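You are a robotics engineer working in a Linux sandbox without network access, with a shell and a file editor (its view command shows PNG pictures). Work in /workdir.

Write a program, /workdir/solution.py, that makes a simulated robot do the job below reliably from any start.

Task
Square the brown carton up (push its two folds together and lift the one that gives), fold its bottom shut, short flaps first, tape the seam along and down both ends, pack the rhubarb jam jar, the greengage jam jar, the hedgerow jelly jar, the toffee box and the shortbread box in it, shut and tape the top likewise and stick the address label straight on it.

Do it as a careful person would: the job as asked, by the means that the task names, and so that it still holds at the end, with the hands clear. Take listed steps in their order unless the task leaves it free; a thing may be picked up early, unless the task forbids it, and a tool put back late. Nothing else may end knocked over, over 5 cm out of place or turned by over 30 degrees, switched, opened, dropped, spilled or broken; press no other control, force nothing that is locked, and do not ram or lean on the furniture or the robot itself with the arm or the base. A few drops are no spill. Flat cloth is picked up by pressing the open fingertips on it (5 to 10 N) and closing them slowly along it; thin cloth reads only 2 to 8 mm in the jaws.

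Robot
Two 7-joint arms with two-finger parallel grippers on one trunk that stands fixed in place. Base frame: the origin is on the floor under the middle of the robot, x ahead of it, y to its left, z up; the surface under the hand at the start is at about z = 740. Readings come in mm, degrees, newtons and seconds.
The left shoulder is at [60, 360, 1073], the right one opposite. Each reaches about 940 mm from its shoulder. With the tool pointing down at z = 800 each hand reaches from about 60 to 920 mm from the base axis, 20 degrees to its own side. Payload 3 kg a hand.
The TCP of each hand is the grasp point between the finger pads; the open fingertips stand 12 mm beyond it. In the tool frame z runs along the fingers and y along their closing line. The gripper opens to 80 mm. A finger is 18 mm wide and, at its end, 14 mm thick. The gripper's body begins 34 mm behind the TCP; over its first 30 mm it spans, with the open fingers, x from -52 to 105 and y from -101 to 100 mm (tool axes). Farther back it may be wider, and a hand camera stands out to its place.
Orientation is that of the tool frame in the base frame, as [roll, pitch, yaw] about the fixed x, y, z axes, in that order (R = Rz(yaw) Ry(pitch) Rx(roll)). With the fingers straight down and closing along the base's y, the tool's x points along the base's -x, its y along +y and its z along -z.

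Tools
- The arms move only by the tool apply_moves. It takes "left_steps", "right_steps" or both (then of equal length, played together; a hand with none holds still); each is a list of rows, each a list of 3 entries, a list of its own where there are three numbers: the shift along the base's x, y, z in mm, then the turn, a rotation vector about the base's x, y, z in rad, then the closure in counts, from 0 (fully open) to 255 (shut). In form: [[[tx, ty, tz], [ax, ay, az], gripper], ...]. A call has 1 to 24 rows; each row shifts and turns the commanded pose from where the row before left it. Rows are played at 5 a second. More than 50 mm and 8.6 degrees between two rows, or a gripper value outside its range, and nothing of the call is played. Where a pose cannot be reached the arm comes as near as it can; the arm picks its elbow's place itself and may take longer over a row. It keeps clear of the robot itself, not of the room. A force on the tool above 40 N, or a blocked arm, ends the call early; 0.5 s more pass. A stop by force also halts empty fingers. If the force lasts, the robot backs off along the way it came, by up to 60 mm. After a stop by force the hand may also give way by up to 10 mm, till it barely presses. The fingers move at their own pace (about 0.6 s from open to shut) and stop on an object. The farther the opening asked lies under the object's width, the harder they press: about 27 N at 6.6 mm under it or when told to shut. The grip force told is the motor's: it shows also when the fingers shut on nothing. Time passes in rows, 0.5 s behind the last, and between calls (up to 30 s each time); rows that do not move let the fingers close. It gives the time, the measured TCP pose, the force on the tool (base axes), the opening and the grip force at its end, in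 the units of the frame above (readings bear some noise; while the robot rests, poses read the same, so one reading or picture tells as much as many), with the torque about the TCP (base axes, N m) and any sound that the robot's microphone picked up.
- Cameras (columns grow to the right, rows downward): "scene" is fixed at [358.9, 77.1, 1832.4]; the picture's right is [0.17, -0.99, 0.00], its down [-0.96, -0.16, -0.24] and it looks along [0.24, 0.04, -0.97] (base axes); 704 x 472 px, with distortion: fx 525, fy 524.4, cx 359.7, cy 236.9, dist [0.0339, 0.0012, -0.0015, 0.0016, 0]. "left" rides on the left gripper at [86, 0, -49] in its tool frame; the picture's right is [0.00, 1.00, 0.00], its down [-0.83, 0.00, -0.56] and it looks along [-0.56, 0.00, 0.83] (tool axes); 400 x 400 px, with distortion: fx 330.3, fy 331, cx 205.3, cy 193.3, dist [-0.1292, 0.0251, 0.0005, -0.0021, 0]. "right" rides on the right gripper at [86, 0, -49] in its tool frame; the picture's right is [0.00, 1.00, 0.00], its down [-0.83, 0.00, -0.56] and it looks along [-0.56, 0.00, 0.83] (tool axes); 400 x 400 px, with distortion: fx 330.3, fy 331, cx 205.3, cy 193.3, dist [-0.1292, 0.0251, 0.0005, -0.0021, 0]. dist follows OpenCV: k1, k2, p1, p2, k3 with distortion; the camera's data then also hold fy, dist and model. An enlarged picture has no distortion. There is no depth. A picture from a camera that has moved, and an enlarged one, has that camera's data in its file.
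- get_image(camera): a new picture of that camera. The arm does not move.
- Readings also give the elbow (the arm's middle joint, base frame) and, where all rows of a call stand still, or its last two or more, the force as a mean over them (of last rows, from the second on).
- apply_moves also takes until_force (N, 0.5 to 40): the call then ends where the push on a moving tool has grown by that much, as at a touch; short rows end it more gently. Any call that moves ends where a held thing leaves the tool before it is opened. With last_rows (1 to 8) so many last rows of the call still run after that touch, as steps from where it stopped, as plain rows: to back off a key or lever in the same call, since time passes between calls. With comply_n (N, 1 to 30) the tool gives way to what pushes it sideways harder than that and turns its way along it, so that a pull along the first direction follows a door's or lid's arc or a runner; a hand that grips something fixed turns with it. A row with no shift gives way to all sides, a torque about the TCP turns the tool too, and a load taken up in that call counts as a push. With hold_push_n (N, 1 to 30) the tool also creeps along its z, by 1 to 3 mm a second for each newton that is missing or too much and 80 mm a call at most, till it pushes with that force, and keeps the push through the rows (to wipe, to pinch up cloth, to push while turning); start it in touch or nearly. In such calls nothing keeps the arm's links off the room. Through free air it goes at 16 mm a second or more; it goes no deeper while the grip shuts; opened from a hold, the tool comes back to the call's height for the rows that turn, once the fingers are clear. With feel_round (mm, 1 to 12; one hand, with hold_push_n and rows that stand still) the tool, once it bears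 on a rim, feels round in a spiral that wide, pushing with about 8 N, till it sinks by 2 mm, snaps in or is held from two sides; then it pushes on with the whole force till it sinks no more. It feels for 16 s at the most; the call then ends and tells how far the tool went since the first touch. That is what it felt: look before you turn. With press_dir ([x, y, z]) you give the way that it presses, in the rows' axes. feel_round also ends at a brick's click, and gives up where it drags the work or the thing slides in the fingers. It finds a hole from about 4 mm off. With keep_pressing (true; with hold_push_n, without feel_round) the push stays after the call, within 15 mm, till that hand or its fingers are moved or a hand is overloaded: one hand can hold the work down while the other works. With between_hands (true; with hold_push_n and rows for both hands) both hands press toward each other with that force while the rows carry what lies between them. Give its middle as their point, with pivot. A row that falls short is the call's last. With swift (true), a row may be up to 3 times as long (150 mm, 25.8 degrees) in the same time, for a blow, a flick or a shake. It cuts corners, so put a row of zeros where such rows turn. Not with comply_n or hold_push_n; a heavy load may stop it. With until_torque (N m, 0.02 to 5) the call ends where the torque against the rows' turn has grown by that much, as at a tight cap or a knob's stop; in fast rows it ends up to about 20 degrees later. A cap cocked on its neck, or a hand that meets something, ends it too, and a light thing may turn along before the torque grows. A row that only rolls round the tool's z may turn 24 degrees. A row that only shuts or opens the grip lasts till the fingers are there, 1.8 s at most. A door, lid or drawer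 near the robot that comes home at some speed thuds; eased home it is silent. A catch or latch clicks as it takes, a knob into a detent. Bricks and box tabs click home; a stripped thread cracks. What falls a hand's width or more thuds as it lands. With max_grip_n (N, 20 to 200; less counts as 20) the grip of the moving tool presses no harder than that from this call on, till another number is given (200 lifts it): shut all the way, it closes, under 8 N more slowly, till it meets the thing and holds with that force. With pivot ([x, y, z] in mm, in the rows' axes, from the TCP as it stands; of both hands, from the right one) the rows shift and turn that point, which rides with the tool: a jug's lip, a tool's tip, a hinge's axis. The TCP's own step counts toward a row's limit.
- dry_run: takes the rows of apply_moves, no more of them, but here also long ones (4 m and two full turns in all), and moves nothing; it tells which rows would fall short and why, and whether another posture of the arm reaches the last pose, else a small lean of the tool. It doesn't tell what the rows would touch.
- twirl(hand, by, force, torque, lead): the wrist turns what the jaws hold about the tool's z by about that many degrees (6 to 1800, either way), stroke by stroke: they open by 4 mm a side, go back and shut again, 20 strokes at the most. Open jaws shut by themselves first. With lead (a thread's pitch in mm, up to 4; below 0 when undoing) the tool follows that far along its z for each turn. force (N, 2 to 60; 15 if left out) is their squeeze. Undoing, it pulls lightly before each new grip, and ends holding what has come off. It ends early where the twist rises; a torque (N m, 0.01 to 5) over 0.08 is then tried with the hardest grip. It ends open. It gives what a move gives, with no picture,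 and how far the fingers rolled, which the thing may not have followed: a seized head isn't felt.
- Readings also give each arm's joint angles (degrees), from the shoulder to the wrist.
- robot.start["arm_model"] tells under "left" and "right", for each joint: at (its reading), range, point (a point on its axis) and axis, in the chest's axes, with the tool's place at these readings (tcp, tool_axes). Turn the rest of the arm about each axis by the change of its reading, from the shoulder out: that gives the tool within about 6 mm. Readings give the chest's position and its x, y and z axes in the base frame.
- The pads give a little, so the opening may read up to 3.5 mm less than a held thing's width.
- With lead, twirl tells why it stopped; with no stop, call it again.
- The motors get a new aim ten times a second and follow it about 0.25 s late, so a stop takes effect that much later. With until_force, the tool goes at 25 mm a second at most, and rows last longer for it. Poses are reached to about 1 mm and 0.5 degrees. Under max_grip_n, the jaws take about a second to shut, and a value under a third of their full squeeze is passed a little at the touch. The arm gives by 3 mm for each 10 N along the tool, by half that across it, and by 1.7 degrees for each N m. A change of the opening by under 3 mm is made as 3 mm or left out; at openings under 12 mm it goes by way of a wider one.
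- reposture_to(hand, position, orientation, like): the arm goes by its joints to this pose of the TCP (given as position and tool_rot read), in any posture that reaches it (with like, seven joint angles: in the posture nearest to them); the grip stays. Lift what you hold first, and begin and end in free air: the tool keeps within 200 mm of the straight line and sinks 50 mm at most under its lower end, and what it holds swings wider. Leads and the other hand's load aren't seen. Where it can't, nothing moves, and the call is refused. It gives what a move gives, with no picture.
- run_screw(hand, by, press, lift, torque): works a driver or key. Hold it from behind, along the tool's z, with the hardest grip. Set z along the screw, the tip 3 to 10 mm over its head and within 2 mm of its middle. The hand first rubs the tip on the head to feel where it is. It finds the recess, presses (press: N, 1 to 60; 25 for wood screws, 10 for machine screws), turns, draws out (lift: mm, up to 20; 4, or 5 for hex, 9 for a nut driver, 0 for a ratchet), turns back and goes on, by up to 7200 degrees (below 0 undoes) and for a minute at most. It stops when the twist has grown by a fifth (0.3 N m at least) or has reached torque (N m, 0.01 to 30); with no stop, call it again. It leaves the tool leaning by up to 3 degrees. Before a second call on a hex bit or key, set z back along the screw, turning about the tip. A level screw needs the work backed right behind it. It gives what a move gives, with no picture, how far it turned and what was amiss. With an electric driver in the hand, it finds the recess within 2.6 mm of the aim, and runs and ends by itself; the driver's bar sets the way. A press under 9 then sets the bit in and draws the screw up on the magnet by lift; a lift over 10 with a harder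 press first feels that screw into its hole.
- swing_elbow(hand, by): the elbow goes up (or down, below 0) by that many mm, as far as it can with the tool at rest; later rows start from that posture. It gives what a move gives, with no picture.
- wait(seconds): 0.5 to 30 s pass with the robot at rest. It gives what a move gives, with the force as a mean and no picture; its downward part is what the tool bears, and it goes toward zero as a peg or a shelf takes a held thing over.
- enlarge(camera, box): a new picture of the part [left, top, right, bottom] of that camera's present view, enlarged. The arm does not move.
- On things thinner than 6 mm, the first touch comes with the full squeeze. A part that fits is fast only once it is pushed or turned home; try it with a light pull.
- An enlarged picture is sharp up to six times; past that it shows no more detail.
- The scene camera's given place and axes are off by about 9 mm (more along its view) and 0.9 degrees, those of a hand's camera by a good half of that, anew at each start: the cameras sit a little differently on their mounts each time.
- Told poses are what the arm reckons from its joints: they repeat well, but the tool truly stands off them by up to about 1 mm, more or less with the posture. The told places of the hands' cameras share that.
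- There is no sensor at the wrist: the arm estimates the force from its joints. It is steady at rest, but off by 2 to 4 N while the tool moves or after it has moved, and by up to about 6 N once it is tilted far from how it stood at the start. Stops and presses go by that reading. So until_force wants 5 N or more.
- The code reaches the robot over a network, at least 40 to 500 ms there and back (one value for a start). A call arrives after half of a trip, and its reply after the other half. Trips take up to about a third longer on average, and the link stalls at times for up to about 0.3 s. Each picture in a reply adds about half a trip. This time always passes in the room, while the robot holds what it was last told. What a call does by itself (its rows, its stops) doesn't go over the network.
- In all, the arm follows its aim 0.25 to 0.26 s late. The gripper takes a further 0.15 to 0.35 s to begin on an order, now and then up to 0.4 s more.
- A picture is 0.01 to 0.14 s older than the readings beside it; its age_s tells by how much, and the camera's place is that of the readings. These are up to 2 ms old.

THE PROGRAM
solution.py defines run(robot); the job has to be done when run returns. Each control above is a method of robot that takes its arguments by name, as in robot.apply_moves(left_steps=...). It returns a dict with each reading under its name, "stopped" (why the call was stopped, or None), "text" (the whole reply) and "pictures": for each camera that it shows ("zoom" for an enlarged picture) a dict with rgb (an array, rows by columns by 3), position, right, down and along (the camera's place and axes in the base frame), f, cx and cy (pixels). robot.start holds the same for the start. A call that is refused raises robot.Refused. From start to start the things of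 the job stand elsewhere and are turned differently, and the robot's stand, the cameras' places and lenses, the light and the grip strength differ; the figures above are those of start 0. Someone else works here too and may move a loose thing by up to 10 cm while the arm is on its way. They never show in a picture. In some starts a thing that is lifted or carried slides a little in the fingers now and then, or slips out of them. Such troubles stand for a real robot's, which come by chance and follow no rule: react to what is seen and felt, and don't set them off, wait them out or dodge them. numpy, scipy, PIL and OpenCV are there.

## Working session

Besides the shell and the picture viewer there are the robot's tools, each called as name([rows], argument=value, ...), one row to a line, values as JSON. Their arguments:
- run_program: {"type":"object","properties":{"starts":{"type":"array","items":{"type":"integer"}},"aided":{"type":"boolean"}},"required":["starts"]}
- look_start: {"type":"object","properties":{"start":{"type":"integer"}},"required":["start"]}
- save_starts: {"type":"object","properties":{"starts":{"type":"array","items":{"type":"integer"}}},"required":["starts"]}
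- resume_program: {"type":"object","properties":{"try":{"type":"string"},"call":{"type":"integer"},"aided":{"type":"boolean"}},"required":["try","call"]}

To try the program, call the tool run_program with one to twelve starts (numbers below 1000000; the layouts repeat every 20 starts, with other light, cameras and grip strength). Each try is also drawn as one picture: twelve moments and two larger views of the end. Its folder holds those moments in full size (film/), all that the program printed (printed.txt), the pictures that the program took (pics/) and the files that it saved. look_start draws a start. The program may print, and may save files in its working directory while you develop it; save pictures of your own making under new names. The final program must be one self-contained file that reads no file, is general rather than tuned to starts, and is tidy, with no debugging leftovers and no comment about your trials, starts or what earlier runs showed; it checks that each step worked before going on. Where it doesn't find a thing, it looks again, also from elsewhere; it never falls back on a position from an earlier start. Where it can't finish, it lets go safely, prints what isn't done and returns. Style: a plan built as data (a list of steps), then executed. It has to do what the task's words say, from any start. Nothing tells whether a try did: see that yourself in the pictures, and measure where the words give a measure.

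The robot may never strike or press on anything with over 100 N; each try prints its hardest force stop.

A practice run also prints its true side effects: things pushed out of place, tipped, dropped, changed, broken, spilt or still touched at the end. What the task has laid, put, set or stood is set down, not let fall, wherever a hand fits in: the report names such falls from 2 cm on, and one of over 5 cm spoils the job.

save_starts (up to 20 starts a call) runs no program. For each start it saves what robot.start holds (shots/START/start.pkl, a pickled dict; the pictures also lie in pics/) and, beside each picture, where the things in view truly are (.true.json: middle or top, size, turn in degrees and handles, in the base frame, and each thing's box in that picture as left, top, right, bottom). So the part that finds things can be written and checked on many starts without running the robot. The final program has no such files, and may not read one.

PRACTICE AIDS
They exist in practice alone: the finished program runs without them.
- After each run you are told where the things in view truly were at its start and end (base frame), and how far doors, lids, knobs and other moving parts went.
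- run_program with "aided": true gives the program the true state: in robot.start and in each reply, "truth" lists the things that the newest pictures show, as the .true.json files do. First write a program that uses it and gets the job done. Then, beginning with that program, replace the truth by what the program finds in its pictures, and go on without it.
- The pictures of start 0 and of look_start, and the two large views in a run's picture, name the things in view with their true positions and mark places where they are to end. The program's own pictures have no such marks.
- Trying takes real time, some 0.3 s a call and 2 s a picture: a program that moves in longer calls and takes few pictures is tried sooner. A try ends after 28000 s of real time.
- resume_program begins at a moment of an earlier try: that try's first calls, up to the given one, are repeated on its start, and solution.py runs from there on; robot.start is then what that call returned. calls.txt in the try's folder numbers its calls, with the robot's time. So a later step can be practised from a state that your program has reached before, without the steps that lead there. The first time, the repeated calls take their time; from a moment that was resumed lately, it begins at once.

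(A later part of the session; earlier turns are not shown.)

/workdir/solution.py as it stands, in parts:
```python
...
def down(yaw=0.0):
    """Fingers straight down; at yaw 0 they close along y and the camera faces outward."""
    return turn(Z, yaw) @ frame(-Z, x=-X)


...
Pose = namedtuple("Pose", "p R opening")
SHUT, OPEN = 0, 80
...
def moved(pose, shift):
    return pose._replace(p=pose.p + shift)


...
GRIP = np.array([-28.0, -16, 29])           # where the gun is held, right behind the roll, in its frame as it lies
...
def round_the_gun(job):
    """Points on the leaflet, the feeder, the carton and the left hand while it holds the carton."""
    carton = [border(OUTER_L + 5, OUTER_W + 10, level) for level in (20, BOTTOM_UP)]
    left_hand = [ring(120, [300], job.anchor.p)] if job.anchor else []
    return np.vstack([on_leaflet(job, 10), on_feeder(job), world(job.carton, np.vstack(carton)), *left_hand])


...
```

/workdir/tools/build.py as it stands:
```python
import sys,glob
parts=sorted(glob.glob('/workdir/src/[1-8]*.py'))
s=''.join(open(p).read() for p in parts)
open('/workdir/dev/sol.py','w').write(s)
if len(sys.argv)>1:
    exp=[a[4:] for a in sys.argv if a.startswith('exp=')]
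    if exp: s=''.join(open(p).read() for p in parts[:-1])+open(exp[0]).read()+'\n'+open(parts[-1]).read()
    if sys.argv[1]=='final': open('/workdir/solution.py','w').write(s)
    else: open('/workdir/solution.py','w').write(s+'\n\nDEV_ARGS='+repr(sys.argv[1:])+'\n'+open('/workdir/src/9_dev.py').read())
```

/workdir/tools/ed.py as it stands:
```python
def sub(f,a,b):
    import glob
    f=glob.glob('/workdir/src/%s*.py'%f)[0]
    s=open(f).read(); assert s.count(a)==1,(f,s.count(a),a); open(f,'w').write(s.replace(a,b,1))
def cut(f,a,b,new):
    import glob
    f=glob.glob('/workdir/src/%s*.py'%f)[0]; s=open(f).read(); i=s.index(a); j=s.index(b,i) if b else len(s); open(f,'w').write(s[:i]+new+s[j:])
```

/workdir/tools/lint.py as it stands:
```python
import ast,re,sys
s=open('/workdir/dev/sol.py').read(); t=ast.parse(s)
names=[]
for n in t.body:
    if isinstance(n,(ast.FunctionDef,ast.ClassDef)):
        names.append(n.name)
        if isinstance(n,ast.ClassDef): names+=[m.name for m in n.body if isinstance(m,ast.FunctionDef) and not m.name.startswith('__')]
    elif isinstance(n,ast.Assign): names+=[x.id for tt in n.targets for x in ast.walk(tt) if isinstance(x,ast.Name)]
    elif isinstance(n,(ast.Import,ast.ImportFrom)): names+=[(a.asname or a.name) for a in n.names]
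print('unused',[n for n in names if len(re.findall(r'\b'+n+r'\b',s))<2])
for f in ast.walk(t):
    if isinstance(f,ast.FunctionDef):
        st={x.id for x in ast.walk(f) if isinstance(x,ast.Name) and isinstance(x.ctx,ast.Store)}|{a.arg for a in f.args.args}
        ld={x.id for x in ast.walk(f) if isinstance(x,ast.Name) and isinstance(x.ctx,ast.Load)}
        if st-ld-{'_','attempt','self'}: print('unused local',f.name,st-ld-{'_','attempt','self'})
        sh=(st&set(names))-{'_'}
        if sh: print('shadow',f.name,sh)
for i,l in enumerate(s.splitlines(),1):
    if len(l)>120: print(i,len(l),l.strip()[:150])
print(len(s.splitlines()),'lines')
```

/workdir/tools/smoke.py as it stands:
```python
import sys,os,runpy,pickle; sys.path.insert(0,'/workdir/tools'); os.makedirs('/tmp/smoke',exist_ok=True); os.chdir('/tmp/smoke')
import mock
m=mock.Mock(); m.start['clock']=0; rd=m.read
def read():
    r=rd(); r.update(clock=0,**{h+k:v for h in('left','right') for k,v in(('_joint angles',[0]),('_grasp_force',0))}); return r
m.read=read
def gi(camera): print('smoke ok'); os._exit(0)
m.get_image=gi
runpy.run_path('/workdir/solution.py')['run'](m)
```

```bash
cd /workdir; for s in 122 104 113; do echo "#### $s"; sed -n '/== 11/,$p' runs/100_start$s/log.txt | grep -E "GUN|DISPL|slides_f|!!|ALL DONE|lay_gun|stopped" | sed -E 's/ q[-0-9,]+//; s/\([0-9,]+ y[-0-9.]+ t[0-9]+\)[ A-Za-z0-9]*//' | cut -c1-150; done
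```

```text
#### 122
  GUN SLIDE 619,-373,29 yaw 5 tilt 0 z 0,58 seen 206 est [ 619.7 -373.5    5.3]
  DISPLACE [ 613.4 -182.1   62.1]
   slides_freely [ 612.6 -182.9   62.5] [ 619.7 -343.5    0. ] True
  GUN SLIDE 612,-183,29 yaw 62 tilt 0 z 0,58 seen 224 est [ 612.6 -182.9   62.5]
  DISPLACE [ 587.4 -254.6  103.3]
   slides_freely [ 589.  -257.   103.4] [ 619.7 -343.5    0. ] True
  GUN SLIDE 586,-254,29 yaw 104 tilt 0 z 0,58 seen 244 est [ 589.  -257.   103.4]
  DISPLACE [ 646.1 -183.7   26.1]
   slides_freely [ 645.2 -184.    25.7] [ 619.7 -343.5    0. ] True
  GUN SLIDE 646,-181,29 yaw 26 tilt 0 z 0,58 seen 265 est [ 645.2 -184.    25.7]
  GUN HANG 620,-341,29 yaw 0 tilt 0 z 0,58 seen 271 est [ 620.2 -341.2    0.1]
281 set_down:627 appl |r 629,-297,281 F2,-2,-1 w22g22 (right hand): the force on the tool changed by as much as was asked; the commanded pose now lies
282 lay_gun:1536 appl |r 709,-297,302 F2,-3,-2 w22g22 
283 lay_gun:1538 appl |r 487,-298,31 F-0,-1,2 w22g22 
  GUN hung 624,-314,30 yaw 0 tilt 179 z -2,61 seen 283 est [ 619.7 -313.5    0. ]
  GUN HANG 624,-314,30 yaw 0 tilt 179 z -2,61 seen 283 est [ 622.8 -311.7   -0.1]
295 set_down:627 appl |r 631,-359,287 F0,-2,3 w22g22 (right hand): the force on the tool changed by as much as was asked; the commanded pose now lies 
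296 lay_gun:1536 appl |r 710,-359,307 F2,-3,-2 w22g22 
297 lay_gun:1538 appl |r 488,-360,29 F0,-1,1 w22g22 
  GUN hung 634,-344,37 yaw -0 tilt 3 z 0,74 seen 297 est [ 619.7 -343.5    0. ]
  DISPLACE [ 666.3 -216.4  -45. ]
  GUN HANG 668,-217,29 yaw -46 tilt 0 z 0,58 seen 316 est [ 665.8 -217.6  -45.4]
326 set_down:627 appl |r 630,-360,281 F0,-1,-2 w22g22 (right hand): the force on the tool changed by as much as was asked; the commanded pose now lies
327 lay_gun:1536 appl |r 708,-360,302 F0,1,-1 w22g22 
328 lay_gun:1538 appl |r 487,-360,31 F1,-2,2 w22g22 
  GUN hung 621,-343,29 yaw -0 tilt 0 z 0,58 seen 328 est [ 619.7 -343.5    0. ]
  GUN END 624,-343,29 yaw -1 tilt 0 z 0,58 seen 339 est [ 622.2 -344.1   -0.3]
  ALL DONE
#### 104
  GUN SLIDE 572,-269,29 yaw 3 tilt 0 z 0,58 seen 204 est [ 570.8 -269.9    3.5]
  DISPLACE [ 574.4 -151.8   51.5]
   slides_freely [ 575.1 -153.5   51.4] [ 570.8 -244.9    0. ] True
  GUN SLIDE 574,-151,29 yaw 51 tilt 0 z 0,58 seen 222 est [ 575.1 -153.5   51.4]
  DISPLACE [ 554.4 -172.5   86.3]
   slides_freely [ 554.5 -173.    86.9] [ 570.8 -244.9    0. ] True
  GUN SLIDE 553,-171,29 yaw 87 tilt 0 z 0,58 seen 242 est [ 554.5 -173.    86.9]
  DISPLACE [ 636.6 -182.9  -29.4]
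   slides_freely [ 637.7 -185.1  -28.3] [ 570.8 -244.9    0. ] True
  GUN SLIDE 638,-184,29 yaw -30 tilt 0 z 0,58 seen 262 est [ 637.7 -185.1  -28.3]
  GUN HANG 569,-244,29 yaw -0 tilt 0 z 0,58 seen 268 est [ 569.3 -247.3   -0.2]
278 set_down:627 appl |r 580,-200,282 F0,-3,-1 w22g19 (right hand): the force on the tool changed by as much as was asked; the commanded pose now lies
279 lay_gun:1536 appl |r 660,-199,303 F-1,-2,-4 w22g19 
280 lay_gun:1538 appl |r 438,-199,30 F-1,-0,3 w22g19 
  GUN hung 579,-216,29 yaw 0 tilt 180 z -1,59 seen 280 est [ 570.8 -214.9    0. ]
  GUN HANG 579,-216,29 yaw 0 tilt 180 z -1,59 seen 280 est [ 581.2 -215.5    0.5]
292 set_down:627 appl |r 578,-263,278 F1,-2,1 w22g19 (right hand): the force on the tool changed by as much as was asked; the commanded pose now lies 
293 lay_gun:1536 appl |r 637,-261,296 F1,-3,-2 w22g18 
294 lay_gun:1538 appl |r 438,-261,28 F1,-1,-0 w22g19 
  GUN hung 571,-245,33 yaw -0 tilt 2 z 0,67 seen 294 est [ 570.8 -244.9    0. ]
  DISPLACE [ 535.5 -212.    50.8]
  GUN HANG 536,-213,29 yaw 51 tilt 0 z 0,58 seen 313 est [ 536.6 -214.6   51.4]
322 set_down:627 appl |r 585,-262,289 F-0,-1,-5 w22g19 (right hand): the force on the tool changed by as much as was asked; the commanded pose now lie
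323 lay_gun:1536 appl |r 660,-260,308 F-1,-0,-4 w22g18 
324 lay_gun:1538 appl |r 439,-261,30 F-1,1,1 w22g19 
  GUN hung 577,-244,30 yaw -0 tilt 0 z 0,59 seen 324 est [ 570.8 -244.9    0. ]
  GUN END 578,-244,29 yaw 0 tilt 0 z 0,58 seen 335 est [ 576.3 -245.9   -0. ]
  ALL DONE
#### 113
  GUN SLIDE 537,-342,29 yaw 1 tilt 0 z 0,58 seen 252 est [ 536.1 -342.7    1.5]
  DISPLACE [ 499.5 -294.9   48.1]
   slides_freely [ 498.5 -297.3   47. ] [ 536.1 -317.7    0. ] True
  GUN SLIDE 499,-295,29 yaw 47 tilt 0 z 0,58 seen 270 est [ 498.5 -297.3   47. ]
  DISPLACE [ 542.9 -263.8   92.9]
   slides_freely [ 543.4 -263.6   92.5] [ 536.1 -317.7    0. ] True
  GUN SLIDE 543,-265,29 yaw 92 tilt 0 z 0,58 seen 290 est [ 543.4 -263.6   92.5]
  DISPLACE [ 561.5 -306.7   40.6]
   slides_freely [ 561.4 -305.    40.3] [ 536.1 -317.7    0. ] True
  GUN SLIDE 561,-305,29 yaw 40 tilt 0 z 0,58 seen 310 est [ 561.4 -305.    40.3]
  GUN HANG 536,-318,29 yaw -0 tilt 0 z 0,58 seen 316 est [ 533.7 -318.6   -1.1]
325 carry_gun:1514 appl |r 507,-300,377 F0,-1,1 w0 ['stops so far: 2, the hardest at 40 N'] stopped in row 5 (right hand): the held thing left the too
!! stopped in row 5 (right hand): the held thing left the tool
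  GUN HANG 470,-300,235 yaw 150 tilt 88 z 78,392 seen 324 est [ 533.7 -318.6   -1.1]
335 hang_gun:1551 appl |r 400,-333,111 F-0,1,3 w50 ['stops so far: 3, the hardest at 40 N'] stopped in row 15 (right hand): the force on the tool pass
!! stopped in row 15 (right hand): the force on the tool passed its limit at 40 N (the readings are from after the stop)
  GUN HANG 403,-309,49 yaw 7 tilt 90 z -64,163 seen 335 est [ 533.7 -318.6   -1.1]
340 hang_gun:1551 appl |r 399,-333,109 F-0,-1,2 w50 ['stops so far: 4, the hardest at 40 N'] stopped in row 15 (right hand): the force on the tool pas
!! stopped in row 15 (right hand): the force on the tool passed its limit at 40 N (the readings are from after the stop)
```

```bash
cd /workdir && s=121; sed -n '/== 11/,$p' runs/100_start$s/log.txt | grep -E "==|GUN|DISPL|slides_f|!!|ALL DONE|stopped|hold_shut" | sed -E 's/ q[-0-9,]+//; s/\([0-9,]+ y[-0-9.]+ t[0-9]+\)[ A-Za-z0-9]*//' | cut -c1-150; echo; sed -n '/== 5/,/== 6/p' runs/100_start$s/log.txt | sed -E 's/\([0-9,]+ y[-0-9.]+ t[0-9]+\)[ A-Za-z0-9]*//' | cut -c1-130 | head -8; grep -h "moved" runs/100_start*/log.txt | grep -v gun | cut -c1-120 | head -20
```

```text
== 11 tape the bottom @186 t=413 
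187 hold_shut:1346 appl |l 458,110,196 F-2,1,17 w49 
  GUN SLIDE 546,-195,29 yaw 18 tilt 0 z 0,58 seen 189 est [ 543.4 -197.6   17. ]
  DISPLACE [ 508.  -133.5   52.1]
   slides_freely [ 510.2 -132.5   51.8] [ 543.4 -157.6    0. ] True
  GUN SLIDE 510,-131,29 yaw 51 tilt 0 z 0,58 seen 207 est [ 510.2 -132.5   51.8]
  DISPLACE [ 601.7 -108.1  -45.3]
220 carry_gun:1514 appl |r 520,-171,128 F2,-0,-1 w0g27 (right hand): the held thing left the tool; the commanded pose is now the measured one
!! stopped in row 5 (right hand): the held thing left the tool
  DISPLACE [ 599.6 -195.6  124.7]
   slides_freely [ 598.8 -199.6  124.6] [ 543.4 -157.6    0. ] False
  GUN DRAG 597,-196,29 yaw 124 tilt 0 z 0,58 seen 238 est [ 598.8 -199.6  124.6]
  GUN dragged 544,-154,29 yaw 124 tilt 0 z 0,58 seen 246 est [ 598.8 -199.6  124.6]
   slides_freely [ 546.2 -154.7  123.6] [ 543.4 -157.6    0. ] False
  GUN HANG 544,-154,29 yaw 124 tilt 0 z 0,58 seen 246 est [ 546.2 -154.7  123.6]
  GUN hung 544,-158,29 yaw -0 tilt 0 z 0,58 seen 257 est [ 543.4 -157.6    0. ]
  DISPLACE [ 506.5 -135.5  -13.3]
269 carry_gun:1514 appl |r 502,-170,130 F0,-1,-1 w0g27 (right hand): the held thing left the tool; the commanded pose is now the measured one
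!! stopped in row 5 (right hand): the held thing left the tool
  DISPLACE [ 571.5 -117.2  -29.4]
   slides_freely [ 570.1 -119.1  -29.6] [ 543.4 -157.6    0. ] True
  GUN SLIDE 573,-117,29 yaw -30 tilt 0 z 0,58 seen 291 est [ 570.1 -119.1  -29.6]
  GUN HANG 545,-156,29 yaw -0 tilt 0 z 0,58 seen 297 est [ 542.2 -156.6    0.6]
307 set_down:627 appl |r 555,-112,284 F1,-0,-3 w22g22 (right hand): the force on the tool changed by as much as was asked; the commanded pose now lies
  GUN hung 551,-129,29 yaw 0 tilt 179 z -1,60 seen 309 est [ 543.4 -127.6    0. ]
  GUN HANG 551,-129,29 yaw 0 tilt 179 z -1,60 seen 309 est [ 549.1 -128.     1.3]
321 set_down:627 appl |r 552,-172,281 F2,0,-3 w22g21 (right hand): the force on the tool changed by as much as was asked; the commanded pose now lies 
  GUN hung 546,-158,35 yaw -0 tilt 2 z 0,70 seen 323 est [ 543.4 -157.6    0. ]
  DISPLACE [ 500.9 -133.9  -44.6]
  GUN HANG 503,-133,29 yaw -45 tilt 0 z 0,58 seen 342 est [ 499.7 -133.7  -45.5]
350 carry_gun:1514 appl |r 394,-50,172 F0,-1,-2 w22g21 ['stops so far: 1, the hardest at 40 N'] stopped in row 7 (left hand): the force on the tool pa
!! stopped in row 7 (left hand): the force on the tool passed its limit at 40 N (the readings are from after the stop) (hand on the other arm)
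352 withdraw_gun:1827 appl |r 369,-50,216 F-1,-0,2 w22g21 ['stops so far: 2, the hardest at 40 N'] stopped in row 3 (left hand): the force on the tool
!! tape the bottom: stopped in row 3 (left hand): the force on the tool passed its limit at 40 N (the readings are from after the stop)
357 set_down:627 appl |r 410,-173,264 F-0,-1,-2 w22g21 ['stops so far: 2, the hardest at 40 N'] stopped in row 3 (right hand): the force on the tool c
== 11 tape the bottom @362 t=858 AGAIN
363 hold_shut:1346 appl |l 461,110,196 F4,1,19 w49 ['stops so far: 2, the hardest at 40 N'] 
  DISPLACE [ 498.4 -194.5   66.3]
374 carry_gun:1514 appl |r 516,-185,130 F1,-1,-1 w0g27 ['stops so far: 2, the hardest at 40 N'] stopped in row 7 (right hand): the held thing left the
!! stopped in row 7 (right hand): the held thing left the tool
  GUN SLIDE 550,-196,29 yaw 10 tilt 0 z 0,58 seen 384 est [ 549.7 -197.4    9.9]
  DISPLACE [ 563.4 -131.3   61. ]
  GUN HANG 563,-131,29 yaw 61 tilt 0 z 0,58 seen 397 est [ 563.5 -131.6   61.3]
407 set_down:627 appl |r 444,-173,30 F-1,-0,0 w22g22 ['stops so far: 2, the hardest at 40 N'] stopped in row 11 (right hand): the force on the tool ch
  GUN hung 545,-156,29 yaw 0 tilt 0 z 0,58 seen 407 est [ 543.4 -157.6    0. ]
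  DISPLACE [ 512.7 -163.1  125.7]
  GUN HANG 512,-165,29 yaw 126 tilt 0 z 0,58 seen 422 est [ 514.  -164.6  124.9]
433 set_down:627 appl |r 446,-175,31 F-0,-0,-1 w22g21 ['stops so far: 2, the hardest at 40 N'] stopped in row 11 (right hand): the force on the tool c
  GUN hung 551,-158,29 yaw -0 tilt 0 z 0,58 seen 433 est [ 543.4 -157.6    0. ]
  DISPLACE [ 562.9 -161.9   50.5]
  GUN DRAG 563,-162,29 yaw 51 tilt 0 z 0,58 seen 447 est [ 564.2 -162.8   50.6]
  GUN dragged 516,-149,29 yaw 51 tilt 0 z 0,58 seen 455 est [ 564.2 -162.8   50.6]
  GUN HANG 516,-149,29 yaw 51 tilt 0 z 0,58 seen 455 est [ 516.7 -150.    50.6]
464 set_down:627 appl |r 478,-174,30 F1,-0,-0 w22g21 ['stops so far: 2, the hardest at 40 N'] stopped in row 11 (right hand): the force on the tool ch
  GUN hung 546,-157,29 yaw -0 tilt 0 z 0,58 seen 465 est [ 543.4 -157.6    0. ]
  GUN HANG 546,-157,29 yaw -0 tilt 0 z 0,58 seen 465 est [ 544.2 -157.1    0.9]
479 set_down:627 appl |r 555,-111,284 F2,-1,-2 w22g21 ['stops so far: 2, the hardest at 40 N'] stopped in row 4 (right hand): the force on the tool ch
  GUN hung 550,-128,29 yaw 0 tilt 179 z -2,61 seen 481 est [ 543.4 -127.6    0. ]
  GUN HANG 550,-128,29 yaw 0 tilt 179 z -2,61 seen 481 est [ 547.6 -127.     1.2]
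493 set_down:627 appl |r 552,-172,280 F2,1,-4 w22g21 ['stops so far: 2, the hardest at 40 N'] stopped in row 4 (right hand): the force on the tool cha
  GUN hung 546,-158,34 yaw -0 tilt 2 z 0,69 seen 495 est [ 543.4 -157.6    0. ]
  DISPLACE [ 610.8 -122.3   61.8]
  GUN HANG 611,-122,29 yaw 62 tilt 0 z 0,58 seen 514 est [ 610.7 -126.    61.1]
  GUN hung 550,-156,29 yaw -0 tilt 0 z 0,58 seen 525 est [ 543.4 -157.6    0. ]
  GUN END 552,-156,29 yaw -1 tilt 0 z 0,58 seen 535 est [ 549.7 -157.6   -0.5]
  ALL DONE

== 5 slide the carton to the work spot @77 t=129 
78 locate_carton:798 appl |l 359,402,272 F-0,1,1 w68 q117,66,-127,162,48,78,-93 |r 450,-400,370 F-0,0,-1 w80 q-3,-29,-3,142,-2,68,
79 locate_carton:801 repo |l 539,299,318 F0,0,0 w68 q3,-13,2,136,12,52,-67 
80 locate_carton:802 appl |l 539,299,318 F1,0,0 w80 q3,-13,2,136,12,52,-67 
82 locate_carton:801 repo |r 539,-135,318 F0,0,-1 w80 q8,-6,16,129,10,50,-48 
83 locate_carton:802 appl |r 539,-137,318 F0,0,-2 w80 q8,-6,16,130,11,49,-48 
   fit card [640.5  81.5   0.4] -> [640.6  81.5   0.4] [91 77]
   fit card [640.5  81.5   0.4] -> [640.6  81.5   0.4] [91 77]
   moved shortbread box 668,318,767 -> 664,378,767 t0 seen 35
   moved hedgerow jelly jar 638,300,771 -> 597,298,771 t0 seen 46
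   moved hedgerow jelly jar 597,298,771 -> 567,296,771 t0 seen 47
```

```bash
cd /workdir && python3 - <<'EOF'
import sys; sys.path.insert(0,'/workdir/tools')
from ed import sub
sub('70','''CARRYING, SLIDING = Pose(GRIP, down(), OPEN), Pose(GRIP + 17 * Z, down(), OPEN)
''','')
sub('70','''is carried


def on_feeder''','''is carried
CARRYING = Pose(GRIP, down(), OPEN)         # the grasp for carrying the gun
SLIDING = moved(CARRYING, 17 * Z)           # the grasp on the handle's upper edge, for drawing it over the table


def on_feeder''')
sub('70','def round_the_gun(job):','def gun_obstacles(job):')
sub('70','np.vstack([round_the_gun(job), *points])','np.vstack([gun_obstacles(job), *points])')
sub('70','points, start, end = round_the_gun(job),','points, start, end = gun_obstacles(job),')
sub('70','''    """Draw the gun over the table by the upper edge of its handle, with the hand above the feeder."""''','''    """Draw the gun over the table to the place, with the hand above the feeder."""''')
EOF
python3 tools/build.py final && python3 tools/lint.py | grep -v shadow; awk 'length>120' solution.py | wc -l; diff dev/final_0732.py solution.py | grep -c '^[<>]'; timeout 250 python3 -u tools/smoke.py 3 2>&1 | tail -5; cp solution.py dev/final_0935.py; diff dev/final_0732.py solution.py | grep '^>' | cut -c1-130
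```

```text
unused []
2054 lines
0
108
smoke ok
>     def heed(self, stop):
>         """If a move was stopped, raise the trouble that did it."""
>         if stop:
>             self.settle(HANDS)
>             reason = stop.split(";")[0]
>             raise (Slipped if "left the tool" in reason else Touched if "as was asked" in reason else Trouble)(reason)
> 
>         self.heed(reply["stopped"])
>         reply = self.call("reposture_to", hand=hand, position=(pose.p + TABLE).tolist(),
>                           orientation=Rotation.from_matrix(pose.R).as_euler("xyz", True).tolist(),
>                           like=like or [0, 0, 0, 130, 0, 50, float(SIDE[hand] * heading(hand, pose))])
>         self.heed(reply["stopped"])
>     arms.move(**{hand: [raised(arms.aim[hand], max(2 * target[2] + 110, 270))] for hand in hands})
>     try:
>         arms.move(wall, [fence(123, 30), fence(123, 3.5)], [hook(-284, 30), hook(-284, 6.2)], step=10, until_force=15)
>     except Touched:
>         arms.travel(330, **{hand: aside(hand) for hand in HANDS})
>         make_room(job, attempt=1)
>         raise
> CARRYING = Pose(GRIP, down(), OPEN)         # the grasp for carrying the gun
> SLIDING = moved(CARRYING, 17 * Z)           # the grasp on the handle's upper edge, for drawing it over the table
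>     return next((one for one in places if clearance(at(one, CARRYING), on_feeder(job)) > 3), place)
> def grip_handle(job, grasp):
>     """Close the right hand on the gun's handle; returns the grasp in the base frame."""
>     arms, behind = job.arms, moved(grasp, -9 * X)
>     """Draw the gun over the table to the place, with the hand above the feeder."""
>         grip_handle(job, SLIDING)
>         job.arms.drive("right", [opened(SLIDING, SHUT)], place, step=10, sweep=4)
>     """Lift the gun by its handle in a light grip, so that it hangs, and lay it at the place, turned over if flip.
> 
>     It comes down from beyond the place, well away from the table's front edge.
>     """
>     beyond = Pose(rest.p + 200 * X, turn(Y, -30 * flip) @ rest.R, SHUT)
>     carry_gun(job, arms.route("right", raised(beyond, HANGING), HANGING))
> def gun_obstacles(job):
>     """Points on the leaflet, the feeder, the carton and the left hand while it holds the carton."""
>     return np.vstack([on_leaflet(job, 10), on_feeder(job), world(job.carton, np.vstack(carton)), *left_hand])
> 
> 
> def first_free(job, poses, height, *points):
>     """The first of these poses round the gun that the right hand reaches from this height past all things, or None."""
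>     points = np.vstack([gun_obstacles(job), *points])
> def slides_freely(job, place):
>     """Whether the lying gun, and the hand on its handle, pass all things on the way to the place."""
>     points, start, end = gun_obstacles(job), at(job.gun, SLIDING), at(place, SLIDING)
>     low = cKDTree(points[points[:, 2] < 100, :2])
>     gun = np.vstack([lattice(span(-152, 0, 10), [-27, -5], [0]), ring(55, [0], HUB, 36),
>                      lattice(span(70, NOSE + 8, 10), [-62, -20], [0])]) - GRIP
>     way = [np.array([*(start.p + (end.p - start.p) * k)[:2], place[2] + wrap(job.gun[2] - place[2]) * (1 - k)])
>            for k in span(0, 1, 1 / 16)]
>     hands = [at(spot, SLIDING._replace(p=SLIDING.p * Z)) for spot in way]
>     return (all(low.query(world(spot, gun)[:, :2])[0].min() > 10 for spot in way)
>             and all(clearance(hand, points) > 3 and reachable("right", hand) for hand in hands))
> 
> 
>         if face > 0 and first_free(job, [SLIDING], 220):
>             if apart(job.gun, job.gun_home) < 110 and abs(wrap(job.gun[2] - job.gun_home[2])) < 30:
>                 return
>             if slides_freely(job, place):
>                 job.arms.travel(220, job.gun, right=raised(SLIDING, 150))
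>                 return slide_gun(job, place)
>         job.arms.travel(220, last, right=moved(CARRYING, 150 * Z))
>     job.held = Held("right", grip_handle(job, CARRYING), job.gun)
>     roller.allow_for_droop(min(9 + attempt, 16))
>     start_tape(roller, tail, min(11 + attempt, 18))
>     rest = at(place, CARRYING)
>         Step("square the carton up", square_up, 8),
>         Step("tape the bottom", tape_seam, 12, [BOTTOM_UP]),
>         Step("put the tape gun back", put_gun_back, 8, [BOTTOM_UP]),
>         Step("tape the top", tape_seam, 12, [UPRIGHT]),
>         Step("put the tape gun back", put_gun_back, 8, [UPRIGHT]),
>     except Slipped:
>         job.held = None
```

run_program(starts=[128,129,130,131,132,133,134,135,136,137,138,139])

```text
start 128: the program ran to its end; ended at 1207 s after 519 calls; force stops 0; side effects: none; picture: runs/101_start128/film.png
truly, at the start (base frame, mm): brown carton middle [481.0, 81.0, 742.0], turned -71.0 degrees; rhubarb jam jar middle [578.0, 411.0, 771.0], turned 45.0 degrees; brown carton inside top [439.0, 66.0, 823.0], turned -71.0 degrees; greengage jam jar middle [456.0, 341.0, 771.0], turned -47.0 degrees; hedgerow jelly jar middle [707.0, -53.0, 771.0], turned -180.0 degrees; toffee box middle [723.0, 356.0, 770.0], turned 65.0 degrees; shortbread box middle [680.0, 214.0, 767.0], turned 37.0 degrees; address label middle [554.0, -471.0, 815.0], turned -90.0 degrees; brown carton back top flap middle [620.0, -40.0, 751.0], turned to 0.0 degrees (shut 90.0, open 0.0); brown carton back wall middle [534.0, -70.0, 751.0], turned to 178.0 degrees (shut 90.0, open 0.0); red tape gun middle [566.0, -307.0, 769.0], turned 6.0 degrees; brown carton back bottom flap middle [448.0, -100.0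, 751.0], turned to 0.0 degrees (shut 90.0, open 0.0); brown carton left top flap middle [552.0, 143.0, 748.0], turned to 0.0 degrees (shut 90.0, open 0.0); brown carton left wall middle [469.0, 114.0, 748.0], turned to 2.0 degrees (shut 90.0, open 0.0); brown carton front top flap middle [567.0, 111.0, 742.0], turned to 0.0 degrees (shut 90.0, open 0.0); brown carton left bottom flap middle [387.0, 85.0, 748.0], turned to 0.0 degrees (shut 90.0, open 0.0)
truly, at the end (base frame, mm): brown carton middle [541.0, 188.0, 792.0], turned 2.0 degrees; address label middle [537.0, 68.0, 845.0], turned -88.0 degrees; label feeder middle [580.0, -471.0, 777.0], turned -90.0 degrees; brown carton front top flap middle [542.0, 147.0, 843.0], turned to 90.2 degrees (shut 90.0, open 0.0); red tape gun middle [568.0, -308.0, 769.0], turned 6.0 degrees; brown carton left top flap middle [469.0, 105.0, 839.0], turned to 90.0 degrees (shut 90.0, open 0.0); brown carton right top flap middle [621.0, 108.0, 839.0], turned to 90.0 degrees (shut 90.0, open 0.0); brown carton left wall middle [428.0, 103.0, 792.0], turned to 88.8 degrees (shut 90.0, open 0.0); brown carton back top flap middle [548.0, 65.0, 843.0], turned to 90.2 degrees (shut 90.0, open 0.0)
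truly, parts that move: brown carton back top flap turns from 90 (shut) to 0 (open) degrees: 0 at the start, -139.6 to 90.3 on the way, 90.2 at the end; brown carton back wall turns from 90 (shut) to 0 (open) degrees: 178 at the start, 48.9 to 178 on the way, 91.2 at the end; brown carton back bottom flap turns from 90 (shut) to 0 (open) degrees: 0 at the start, -0.3 to 90.3 on the way, 90 at the end; brown carton left top flap turns from 90 (shut) to 0 (open) degrees: 0 at the start, -25.3 to 108.3 on the way, 90 at the end; brown carton left wall turns from 90 (shut) to 0 (open) degrees: 2 at the start, 2 to 131.1 on the way, 88.8 at the end; brown carton front top flap turns from 90 (shut) to 0 (open) degrees: 0 at the start, -139.7 to 90.3 on the way, 90.2 at the end; brown carton left bottom flap turns from 90 (shut) to 0 (open) degrees: 0 at the start, 0 to 142.2 on the way, 89.7 at the end; brown carton front bottom flap turns from 90 (shut) to 0 (open) degrees: 0 at the start, 0 to 90.3 on the way, 90 at the end
pack the rhubarb jam jar: stopped in row 2 (left hand): the force on the tool changed by as much as was asked
pack the shortbread box: stopped in row 4 (left hand): the held thing left the tool
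lay the label on: reposture_to was refused: it found no way there; nothing moved
lay the label on: reposture_to was refused: it found no way there; nothing moved
The carton is packed, taped and labelled.

start 129: the program ran to its end; ended at 1175 s after 487 calls; force stops 0; side effects: none; picture: runs/101_start129/film.png
truly, at the start (base frame, mm): brown carton middle [412.0, 74.0, 742.0], turned -88.0 degrees; rhubarb jam jar middle [531.0, 343.0, 771.0], turned -114.0 degrees; brown carton inside top [368.0, 72.0, 823.0], turned -88.0 degrees; greengage jam jar middle [411.0, 378.0, 771.0], turned 88.0 degrees; hedgerow jelly jar middle [639.0, 234.0, 771.0], turned -23.0 degrees; toffee box middle [395.0, 269.0, 770.0], turned 79.0 degrees; shortbread box middle [663.0, 75.0, 767.0], turned 177.0 degrees; address label middle [558.0, -474.0, 815.0], turned -89.0 degrees; brown carton back top flap middle [509.0, -83.0, 751.0], turned to 0.0 degrees (shut 90.0, open 0.0); brown carton back wall middle [418.0, -86.0, 751.0], turned to 178.0 degrees (shut 90.0, open 0.0); brown carton back bottom flap middle [326.0, -89.0, 751.0], turned to 0.0 degrees (shut 90.0, open 0.0); brown carton front top flap middle [503.0, 77.0, 742.0], turned to 0.0 degrees (shut 90.0, open 0.0); brown carton left top flap middle [498.0, 112.0, 748.0], turned to 0.0 degrees (shut 90.0, open 0.0); red tape gun middle [593.0, -257.0, 769.0], turned -13.0 degrees; brown carton left wall middle [411.0, 109.0, 748.0], turned to 2.0 degrees (shut 90.0, open 0.0); brown carton front bottom flap middle [321.0, 71.0, 742.0], turned to 0.0 degrees (shut 90.0, open 0.0)
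truly, at the end (base frame, mm): brown carton middle [549.0, 185.0, 792.0], turned -2.0 degrees; address label middle [545.0, 65.0, 845.0], turned -92.0 degrees; label feeder middle [584.0, -474.0, 777.0], turned -89.0 degrees; brown carton front top flap middle [548.0, 144.0, 843.0], turned to 90.2 degrees (shut 90.0, open 0.0); brown carton left top flap middle [473.0, 107.0, 839.0], turned to 90.0 degrees (shut 90.0, open 0.0); red tape gun middle [597.0, -260.0, 769.0], turned -13.0 degrees; brown carton left wall middle [432.0, 107.0, 792.0], turned to 87.7 degrees (shut 90.0, open 0.0); brown carton right top flap middle [625.0, 98.0, 839.0], turned to 90.0 degrees (shut 90.0, open 0.0); brown carton back top flap middle [551.0, 62.0, 843.0], turned to 90.3 degrees (shut 90.0, open 0.0)
truly, parts that move: brown carton back top flap turns from 90 (shut) to 0 (open) degrees: 0 at the start, -138.2 to 90.3 on the way, 90.3 at the end; brown carton back wall turns from 90 (shut) to 0 (open) degrees: 178 at the start, 49.5 to 178 on the way, 92.3 at the end; brown carton back bottom flap turns from 90 (shut) to 0 (open) degrees: 0 at the start, 0 to 90.3 on the way, 90 at the end; brown carton front top flap turns from 90 (shut) to 0 (open) degrees: 0 at the start, -139.3 to 90.3 on the way, 90.2 at the end; brown carton left top flap turns from 90 (shut) to 0 (open) degrees: 0 at the start, -25.6 to 108.6 on the way, 90 at the end; brown carton left wall turns from 90 (shut) to 0 (open) degrees: 2 at the start, 2 to 130.5 on the way, 87.7 at the end; brown carton front bottom flap turns from 90 (shut) to 0 (open) degrees: 0 at the start, 0 to 90.3 on the way, 90 at the end; brown carton left bottom flap turns from 90 (shut) to 0 (open) degrees: 0 at the start,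 0 to 143.4 on the way, 89.7 at the end
pack the shortbread box: stopped in row 6 (left hand): the held thing left the tool
The carton is packed, taped and labelled.

start 130: the program ran to its end; ended at 1274 s after 460 calls; force stops 0; side effects: none; picture: runs/101_start130/film.png
truly, at the start (base frame, mm): brown carton middle [615.0, -17.0, 742.0], turned -99.0 degrees; rhubarb jam jar middle [684.0, 194.0, 771.0], turned 172.0 degrees; brown carton inside top [571.0, -10.0, 823.0], turned -99.0 degrees; greengage jam jar middle [541.0, 341.0, 771.0], turned -164.0 degrees; hedgerow jelly jar middle [751.0, 338.0, 771.0], turned -71.0 degrees; toffee box middle [778.0, 215.0, 770.0], turned 135.0 degrees; shortbread box middle [505.0, 256.0, 767.0], turned -9.0 degrees; address label middle [663.0, -525.0, 815.0], turned -87.0 degrees; brown carton back wall middle [590.0, -175.0, 751.0], turned to 178.0 degrees (shut 90.0, open 0.0); brown carton back bottom flap middle [499.0, -160.0, 751.0], turned to 0.0 degrees (shut 90.0, open 0.0); brown carton back top flap middle [680.0, -189.0, 751.0], turned to 0.0 degrees (shut 90.0, open 0.0); red tape gun middle [601.0, -366.0, 769.0], turned 1.0 degrees; brown carton front bottom flap middle [525.0, -2.0, 742.0], turned to 0.0 degrees (shut 90.0, open 0.0); brown carton left wall middle [620.0, 18.0, 748.0], turned to 2.0 degrees (shut 90.0, open 0.0); brown carton front top flap middle [705.0, -31.0, 742.0], turned to 0.0 degrees (shut 90.0, open 0.0); brown carton left bottom flap middle [534.0, 32.0, 748.0], turned to 0.0 degrees (shut 90.0, open 0.0)
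truly, at the end (base frame, mm): brown carton middle [538.0, 160.0, 792.0], turned 0.0 degrees; address label middle [537.0, 40.0, 845.0], turned -90.0 degrees; red tape gun middle [604.0, -367.0, 769.0], turned 0.0 degrees; brown carton front top flap middle [537.0, 119.0, 843.0], turned to 90.2 degrees (shut 90.0, open 0.0); brown carton left top flap middle [463.0, 80.0, 839.0], turned to 90.0 degrees (shut 90.0, open 0.0); label feeder middle [689.0, -524.0, 777.0], turned -87.0 degrees
truly, parts that move: brown carton back wall turns from 90 (shut) to 0 (open) degrees: 178 at the start, 49.6 to 178 on the way, 91.9 at the end; brown carton back bottom flap turns from 90 (shut) to 0 (open) degrees: 0 at the start, -0.3 to 90.3 on the way, 90 at the end; brown carton back top flap turns from 90 (shut) to 0 (open) degrees: 0 at the start, -138.2 to 90.3 on the way, 90.2 at the end; brown carton front bottom flap turns from 90 (shut) to 0 (open) degrees: 0 at the start, 0 to 90.3 on the way, 90 at the end; brown carton left wall turns from 90 (shut) to 0 (open) degrees: 2 at the start, 2 to 130.4 on the way, 88.1 at the end; brown carton front top flap turns from 90 (shut) to 0 (open) degrees: 0 at the start, -139.3 to 90.3 on the way, 90.2 at the end; brown carton left bottom flap turns from 90 (shut) to 0 (open) degrees: 0 at the start, 0 to 142.7 on the way, 89.7 at the end; brown carton left top flap turns from 90 (shut) to 0 (open) degrees: 0 at the start, -24.7 to 107.7 on the way, 90 at the end
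The carton is packed, taped and labelled.

start 131: the program ran to its end; ended at 1184 s after 482 calls; force stops 0; side effects: none; picture: runs/101_start131/film.png
truly, at the start (base frame, mm): brown carton middle [595.0, 145.0, 742.0], turned -90.0 degrees; rhubarb jam jar middle [455.0, 318.0, 771.0], turned 175.0 degrees; brown carton inside top [550.0, 145.0, 823.0], turned -90.0 degrees; greengage jam jar middle [577.0, 318.0, 771.0], turned -65.0 degrees; hedgerow jelly jar middle [699.0, 328.0, 771.0], turned -14.0 degrees; toffee box middle [527.0, 421.0, 770.0], turned 126.0 degrees; shortbread box middle [680.0, 491.0, 767.0], turned 79.0 degrees; address label middle [685.0, -370.0, 815.0], turned -90.0 degrees; brown carton back wall middle [595.0, -15.0, 751.0], turned to 178.0 degrees (shut 90.0, open 0.0); brown carton back top flap middle [686.0, -15.0, 751.0], turned to 0.0 degrees (shut 90.0, open 0.0); brown carton back bottom flap middle [504.0, -15.0, 751.0], turned to 0.0 degrees (shut 90.0, open 0.0); red tape gun middle [619.0, -223.0, 769.0], turned 5.0 degrees; brown carton front top flap middle [686.0, 145.0, 742.0], turned to 0.0 degrees (shut 90.0, open 0.0); brown carton left wall middle [595.0, 180.0, 748.0], turned to 2.0 degrees (shut 90.0, open 0.0); brown carton left top flap middle [682.0, 180.0, 748.0], turned to 0.0 degrees (shut 90.0, open 0.0); brown carton front bottom flap middle [504.0, 145.0, 742.0], turned to 0.0 degrees (shut 90.0, open 0.0)
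truly, at the end (base frame, mm): brown carton middle [542.0, 184.0, 792.0], turned 0.0 degrees; address label middle [534.0, 68.0, 846.0], turned -87.0 degrees; brown carton front top flap middle [542.0, 143.0, 843.0], turned to 90.2 degrees (shut 90.0, open 0.0); brown carton left top flap middle [468.0, 103.0, 839.0], turned to 90.0 degrees (shut 90.0, open 0.0); label feeder middle [711.0, -370.0, 777.0], turned -90.0 degrees; red tape gun middle [623.0, -226.0, 769.0], turned 5.0 degrees; brown carton left wall middle [427.0, 102.0, 792.0], turned to 88.6 degrees (shut 90.0, open 0.0); brown carton right top flap middle [620.0, 102.0, 839.0], turned to 90.0 degrees (shut 90.0, open 0.0); brown carton back top flap middle [546.0, 61.0, 843.0], turned to 90.2 degrees (shut 90.0, open 0.0)
truly, parts that move: brown carton back wall turns from 90 (shut) to 0 (open) degrees: 178 at the start, 49.7 to 178 on the way, 91.4 at the end; brown carton back top flap turns from 90 (shut) to 0 (open) degrees: 0 at the start, -139.1 to 90.3 on the way, 90.2 at the end; brown carton back bottom flap turns from 90 (shut) to 0 (open) degrees: 0 at the start, 0 to 90.3 on the way, 90 at the end; brown carton front top flap turns from 90 (shut) to 0 (open) degrees: 0 at the start, -138.5 to 90.3 on the way, 90.2 at the end; brown carton left wall turns from 90 (shut) to 0 (open) degrees: 2 at the start, 2 to 130.3 on the way, 88.6 at the end; brown carton left top flap turns from 90 (shut) to 0 (open) degrees: 0 at the start, -25.8 to 106.5 on the way, 90 at the end; brown carton front bottom flap turns from 90 (shut) to 0 (open) degrees: 0 at the start, 0 to 90.3 on the way, 90 at the end; brown carton left bottom flap turns from 90 (shut) to 0 (open) degrees: 0 at the start, 0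 to 142.2 on the way, 89.7 at the end
The carton is packed, taped and labelled.

start 132: the program ran to its end; ended at 1132 s after 473 calls; force stops 0; side effects: none; picture: runs/101_start132/film.png
truly, at the start (base frame, mm): brown carton middle [488.0, 75.0, 742.0], turned -81.0 degrees; rhubarb jam jar middle [686.0, 273.0, 771.0], turned 56.0 degrees; brown carton inside top [444.0, 68.0, 823.0], turned -81.0 degrees; greengage jam jar middle [439.0, 388.0, 771.0], turned 173.0 degrees; hedgerow jelly jar middle [584.0, 382.0, 771.0], turned 67.0 degrees; toffee box middle [675.0, 177.0, 770.0], turned -125.0 degrees; shortbread box middle [388.0, 311.0, 767.0], turned -21.0 degrees; address label middle [591.0, -477.0, 815.0], turned -90.0 degrees; brown carton back wall middle [513.0, -83.0, 751.0], turned to 178.0 degrees (shut 90.0, open 0.0); brown carton back bottom flap middle [423.0, -97.0, 751.0], turned to 0.0 degrees (shut 90.0, open 0.0); brown carton back top flap middle [603.0, -69.0, 751.0], turned to 0.0 degrees (shut 90.0, open 0.0); brown carton front bottom flap middle [398.0, 61.0, 742.0], turned to 0.0 degrees (shut 90.0, open 0.0); brown carton left wall middle [483.0, 110.0, 748.0], turned to 2.0 degrees (shut 90.0, open 0.0); brown carton left bottom flap middle [396.0, 96.0, 748.0], turned to 0.0 degrees (shut 90.0, open 0.0); brown carton front top flap middle [578.0, 89.0, 742.0], turned to 0.0 degrees (shut 90.0, open 0.0); brown carton left top flap middle [569.0, 123.0, 748.0], turned to 0.0 degrees (shut 90.0, open 0.0)
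truly, at the end (base frame, mm): brown carton middle [509.0, 185.0, 792.0], turned 1.0 degrees; address label middle [513.0, 65.0, 845.0], turned -89.0 degrees; brown carton front top flap middle [510.0, 145.0, 843.0], turned to 90.2 degrees (shut 90.0, open 0.0); red tape gun middle [549.0, -311.0, 769.0], turned 1.0 degrees; label feeder middle [617.0, -477.0, 777.0], turned -90.0 degrees; brown carton left top flap middle [436.0, 103.0, 839.0], turned to 89.9 degrees (shut 90.0, open 0.0); brown carton right top flap middle [588.0, 104.0, 839.0], turned to 89.9 degrees (shut 90.0, open 0.0); brown carton back top flap middle [514.0, 62.0, 843.0], turned to 90.2 degrees (shut 90.0, open 0.0); brown carton left wall middle [395.0, 102.0, 792.0], turned to 88.8 degrees (shut 90.0, open 0.0)
truly, parts that move: brown carton back wall turns from 90 (shut) to 0 (open) degrees: 178 at the start, 49.4 to 178 on the way, 91.2 at the end; brown carton back bottom flap turns from 90 (shut) to 0 (open) degrees: 0 at the start, -0.1 to 90.3 on the way, 90 at the end; brown carton back top flap turns from 90 (shut) to 0 (open) degrees: 0 at the start, -139.5 to 90.3 on the way, 90.2 at the end; brown carton front bottom flap turns from 90 (shut) to 0 (open) degrees: 0 at the start, 0 to 90.3 on the way, 90 at the end; brown carton left wall turns from 90 (shut) to 0 (open) degrees: 2 at the start, 2 to 130.6 on the way, 88.8 at the end; brown carton left bottom flap turns from 90 (shut) to 0 (open) degrees: 0 at the start, 0 to 143 on the way, 89.7 at the end; brown carton front top flap turns from 90 (shut) to 0 (open) degrees: 0 at the start, -138.3 to 90.3 on the way, 90.2 at the end; brown carton left top flap turns from 90 (shut) to 0 (open) degrees: 0 at the start, -25.9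 to 107.9 on the way, 89.9 at the end
clear the work spot: the toffee box is not between the fingers
lay the label on: reposture_to was refused: it found no way there; nothing moved
The carton is packed, taped and labelled.

start 133: the program ran to its end; ended at 1207 s after 505 calls; force stops 0; side effects: none; picture: runs/101_start133/film.png
truly, at the start (base frame, mm): brown carton middle [391.0, 18.0, 742.0], turned -90.0 degrees; rhubarb jam jar middle [357.0, 185.0, 771.0], turned 106.0 degrees; brown carton inside top [346.0, 18.0, 823.0], turned -90.0 degrees; greengage jam jar middle [382.0, 315.0, 771.0], turned 20.0 degrees; hedgerow jelly jar middle [638.0, 300.0, 771.0], turned 8.0 degrees; toffee box middle [664.0, 96.0, 770.0], turned -16.0 degrees; shortbread box middle [456.0, 248.0, 767.0], turned 98.0 degrees; address label middle [519.0, -527.0, 815.0], turned -91.0 degrees; red tape gun middle [537.0, -342.0, 769.0], turned 1.0 degrees; carton leaflet middle [835.0, 37.0, 873.0], turned -87.0 degrees; brown carton back top flap middle [483.0, -141.0, 751.0], turned to 0.0 degrees (shut 90.0, open 0.0); brown carton left top flap middle [478.0, 54.0, 748.0], turned to 0.0 degrees (shut 90.0, open 0.0); brown carton left wall middle [390.0, 53.0, 748.0], turned to 2.0 degrees (shut 90.0, open 0.0); brown carton front top flap middle [482.0, 19.0, 742.0], turned to 0.0 degrees (shut 90.0, open 0.0); brown carton back wall middle [392.0, -142.0, 751.0], turned to 178.0 degrees (shut 90.0, open 0.0); brown carton left bottom flap middle [303.0, 53.0, 748.0], turned to 0.0 degrees (shut 90.0, open 0.0)
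truly, at the end (base frame, mm): brown carton middle [508.0, 181.0, 792.0], turned -1.0 degrees; address label middle [499.0, 63.0, 845.0], turned -91.0 degrees; red tape gun middle [540.0, -346.0, 769.0], turned 1.0 degrees; label feeder middle [545.0, -528.0, 777.0], turned -91.0 degrees; brown carton front top flap middle [507.0, 140.0, 843.0], turned to 90.2 degrees (shut 90.0, open 0.0); brown carton left top flap middle [432.0, 101.0, 839.0], turned to 90.0 degrees (shut 90.0, open 0.0); brown carton right top flap middle [584.0, 96.0, 839.0], turned to 90.0 degrees (shut 90.0, open 0.0); brown carton back top flap middle [509.0, 58.0, 843.0], turned to 90.3 degrees (shut 90.0, open 0.0); brown carton left wall middle [391.0, 101.0, 792.0], turned to 88.5 degrees (shut 90.0, open 0.0)
truly, parts that move: brown carton back top flap turns from 90 (shut) to 0 (open) degrees: 0 at the start, -140 to 90.3 on the way, 90.3 at the end; brown carton left top flap turns from 90 (shut) to 0 (open) degrees: 0 at the start, -25.7 to 107.7 on the way, 90 at the end; brown carton left wall turns from 90 (shut) to 0 (open) degrees: 2 at the start, 2 to 131 on the way, 88.5 at the end; brown carton front top flap turns from 90 (shut) to 0 (open) degrees: 0 at the start, -139.6 to 90.3 on the way, 90.2 at the end; brown carton back wall turns from 90 (shut) to 0 (open) degrees: 178 at the start, 49 to 178 on the way, 91.5 at the end; brown carton left bottom flap turns from 90 (shut) to 0 (open) degrees: 0 at the start, 0 to 140.8 on the way, 89.7 at the end; brown carton front bottom flap turns from 90 (shut) to 0 (open) degrees: 0 at the start, 0 to 90.3 on the way, 90 at the end; brown carton back bottom flap turns from 90 (shut) to 0 (open) degrees: 0 at the start, -0.2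 to 90.3 on the way, 90 at the end
clear the work spot: the shortbread box is not between the fingers
The carton is packed, taped and labelled.

start 134: the program ran to its end; ended at 1226 s after 469 calls; force stops 0; side effects: none; picture: runs/101_start134/film.png
truly, at the start (base frame, mm): rhubarb jam jar middle [391.0, 402.0, 771.0], turned -137.0 degrees; brown carton inside top [495.0, 57.0, 823.0], turned -88.0 degrees; greengage jam jar middle [586.0, 379.0, 771.0], turned 150.0 degrees; hedgerow jelly jar middle [402.0, 252.0, 771.0], turned -133.0 degrees; toffee box middle [476.0, 333.0, 770.0], turned -171.0 degrees; shortbread box middle [593.0, 269.0, 767.0], turned 155.0 degrees; address label middle [586.0, -472.0, 815.0], turned -92.0 degrees; brown carton back wall middle [544.0, -101.0, 751.0], turned to 178.0 degrees (shut 90.0, open 0.0); brown carton back bottom flap middle [453.0, -104.0, 751.0], turned to 0.0 degrees (shut 90.0, open 0.0); brown carton back top flap middle [635.0, -99.0, 751.0], turned to 0.0 degrees (shut 90.0, open 0.0); red tape gun middle [503.0, -299.0, 769.0], turned 8.0 degrees; brown carton front bottom flap middle [448.0, 56.0, 742.0], turned to 0.0 degrees (shut 90.0, open 0.0); brown carton left wall middle [539.0, 94.0, 748.0], turned to 2.0 degrees (shut 90.0, open 0.0); brown carton front top flap middle [631.0, 61.0, 742.0], turned to 0.0 degrees (shut 90.0, open 0.0); brown carton left bottom flap middle [451.0, 91.0, 748.0], turned to 0.0 degrees (shut 90.0, open 0.0); brown carton left top flap middle [626.0, 96.0, 748.0], turned to 0.0 degrees (shut 90.0, open 0.0)
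truly, at the end (base frame, mm): brown carton middle [540.0, 191.0, 792.0], turned 1.0 degrees; address label middle [551.0, 71.0, 845.0], turned -89.0 degrees; red tape gun middle [511.0, -301.0, 769.0], turned 7.0 degrees; brown carton front top flap middle [540.0, 150.0, 843.0], turned to 90.2 degrees (shut 90.0, open 0.0); label feeder middle [612.0, -473.0, 777.0], turned -92.0 degrees; brown carton left top flap middle [467.0, 109.0, 839.0], turned to 89.9 degrees (shut 90.0, open 0.0); brown carton left wall middle [426.0, 107.0, 792.0], turned to 88.6 degrees (shut 90.0, open 0.0); brown carton right top flap middle [619.0, 109.0, 839.0], turned to 89.9 degrees (shut 90.0, open 0.0); brown carton back top flap middle [545.0, 68.0, 843.0], turned to 90.2 degrees (shut 90.0, open 0.0)
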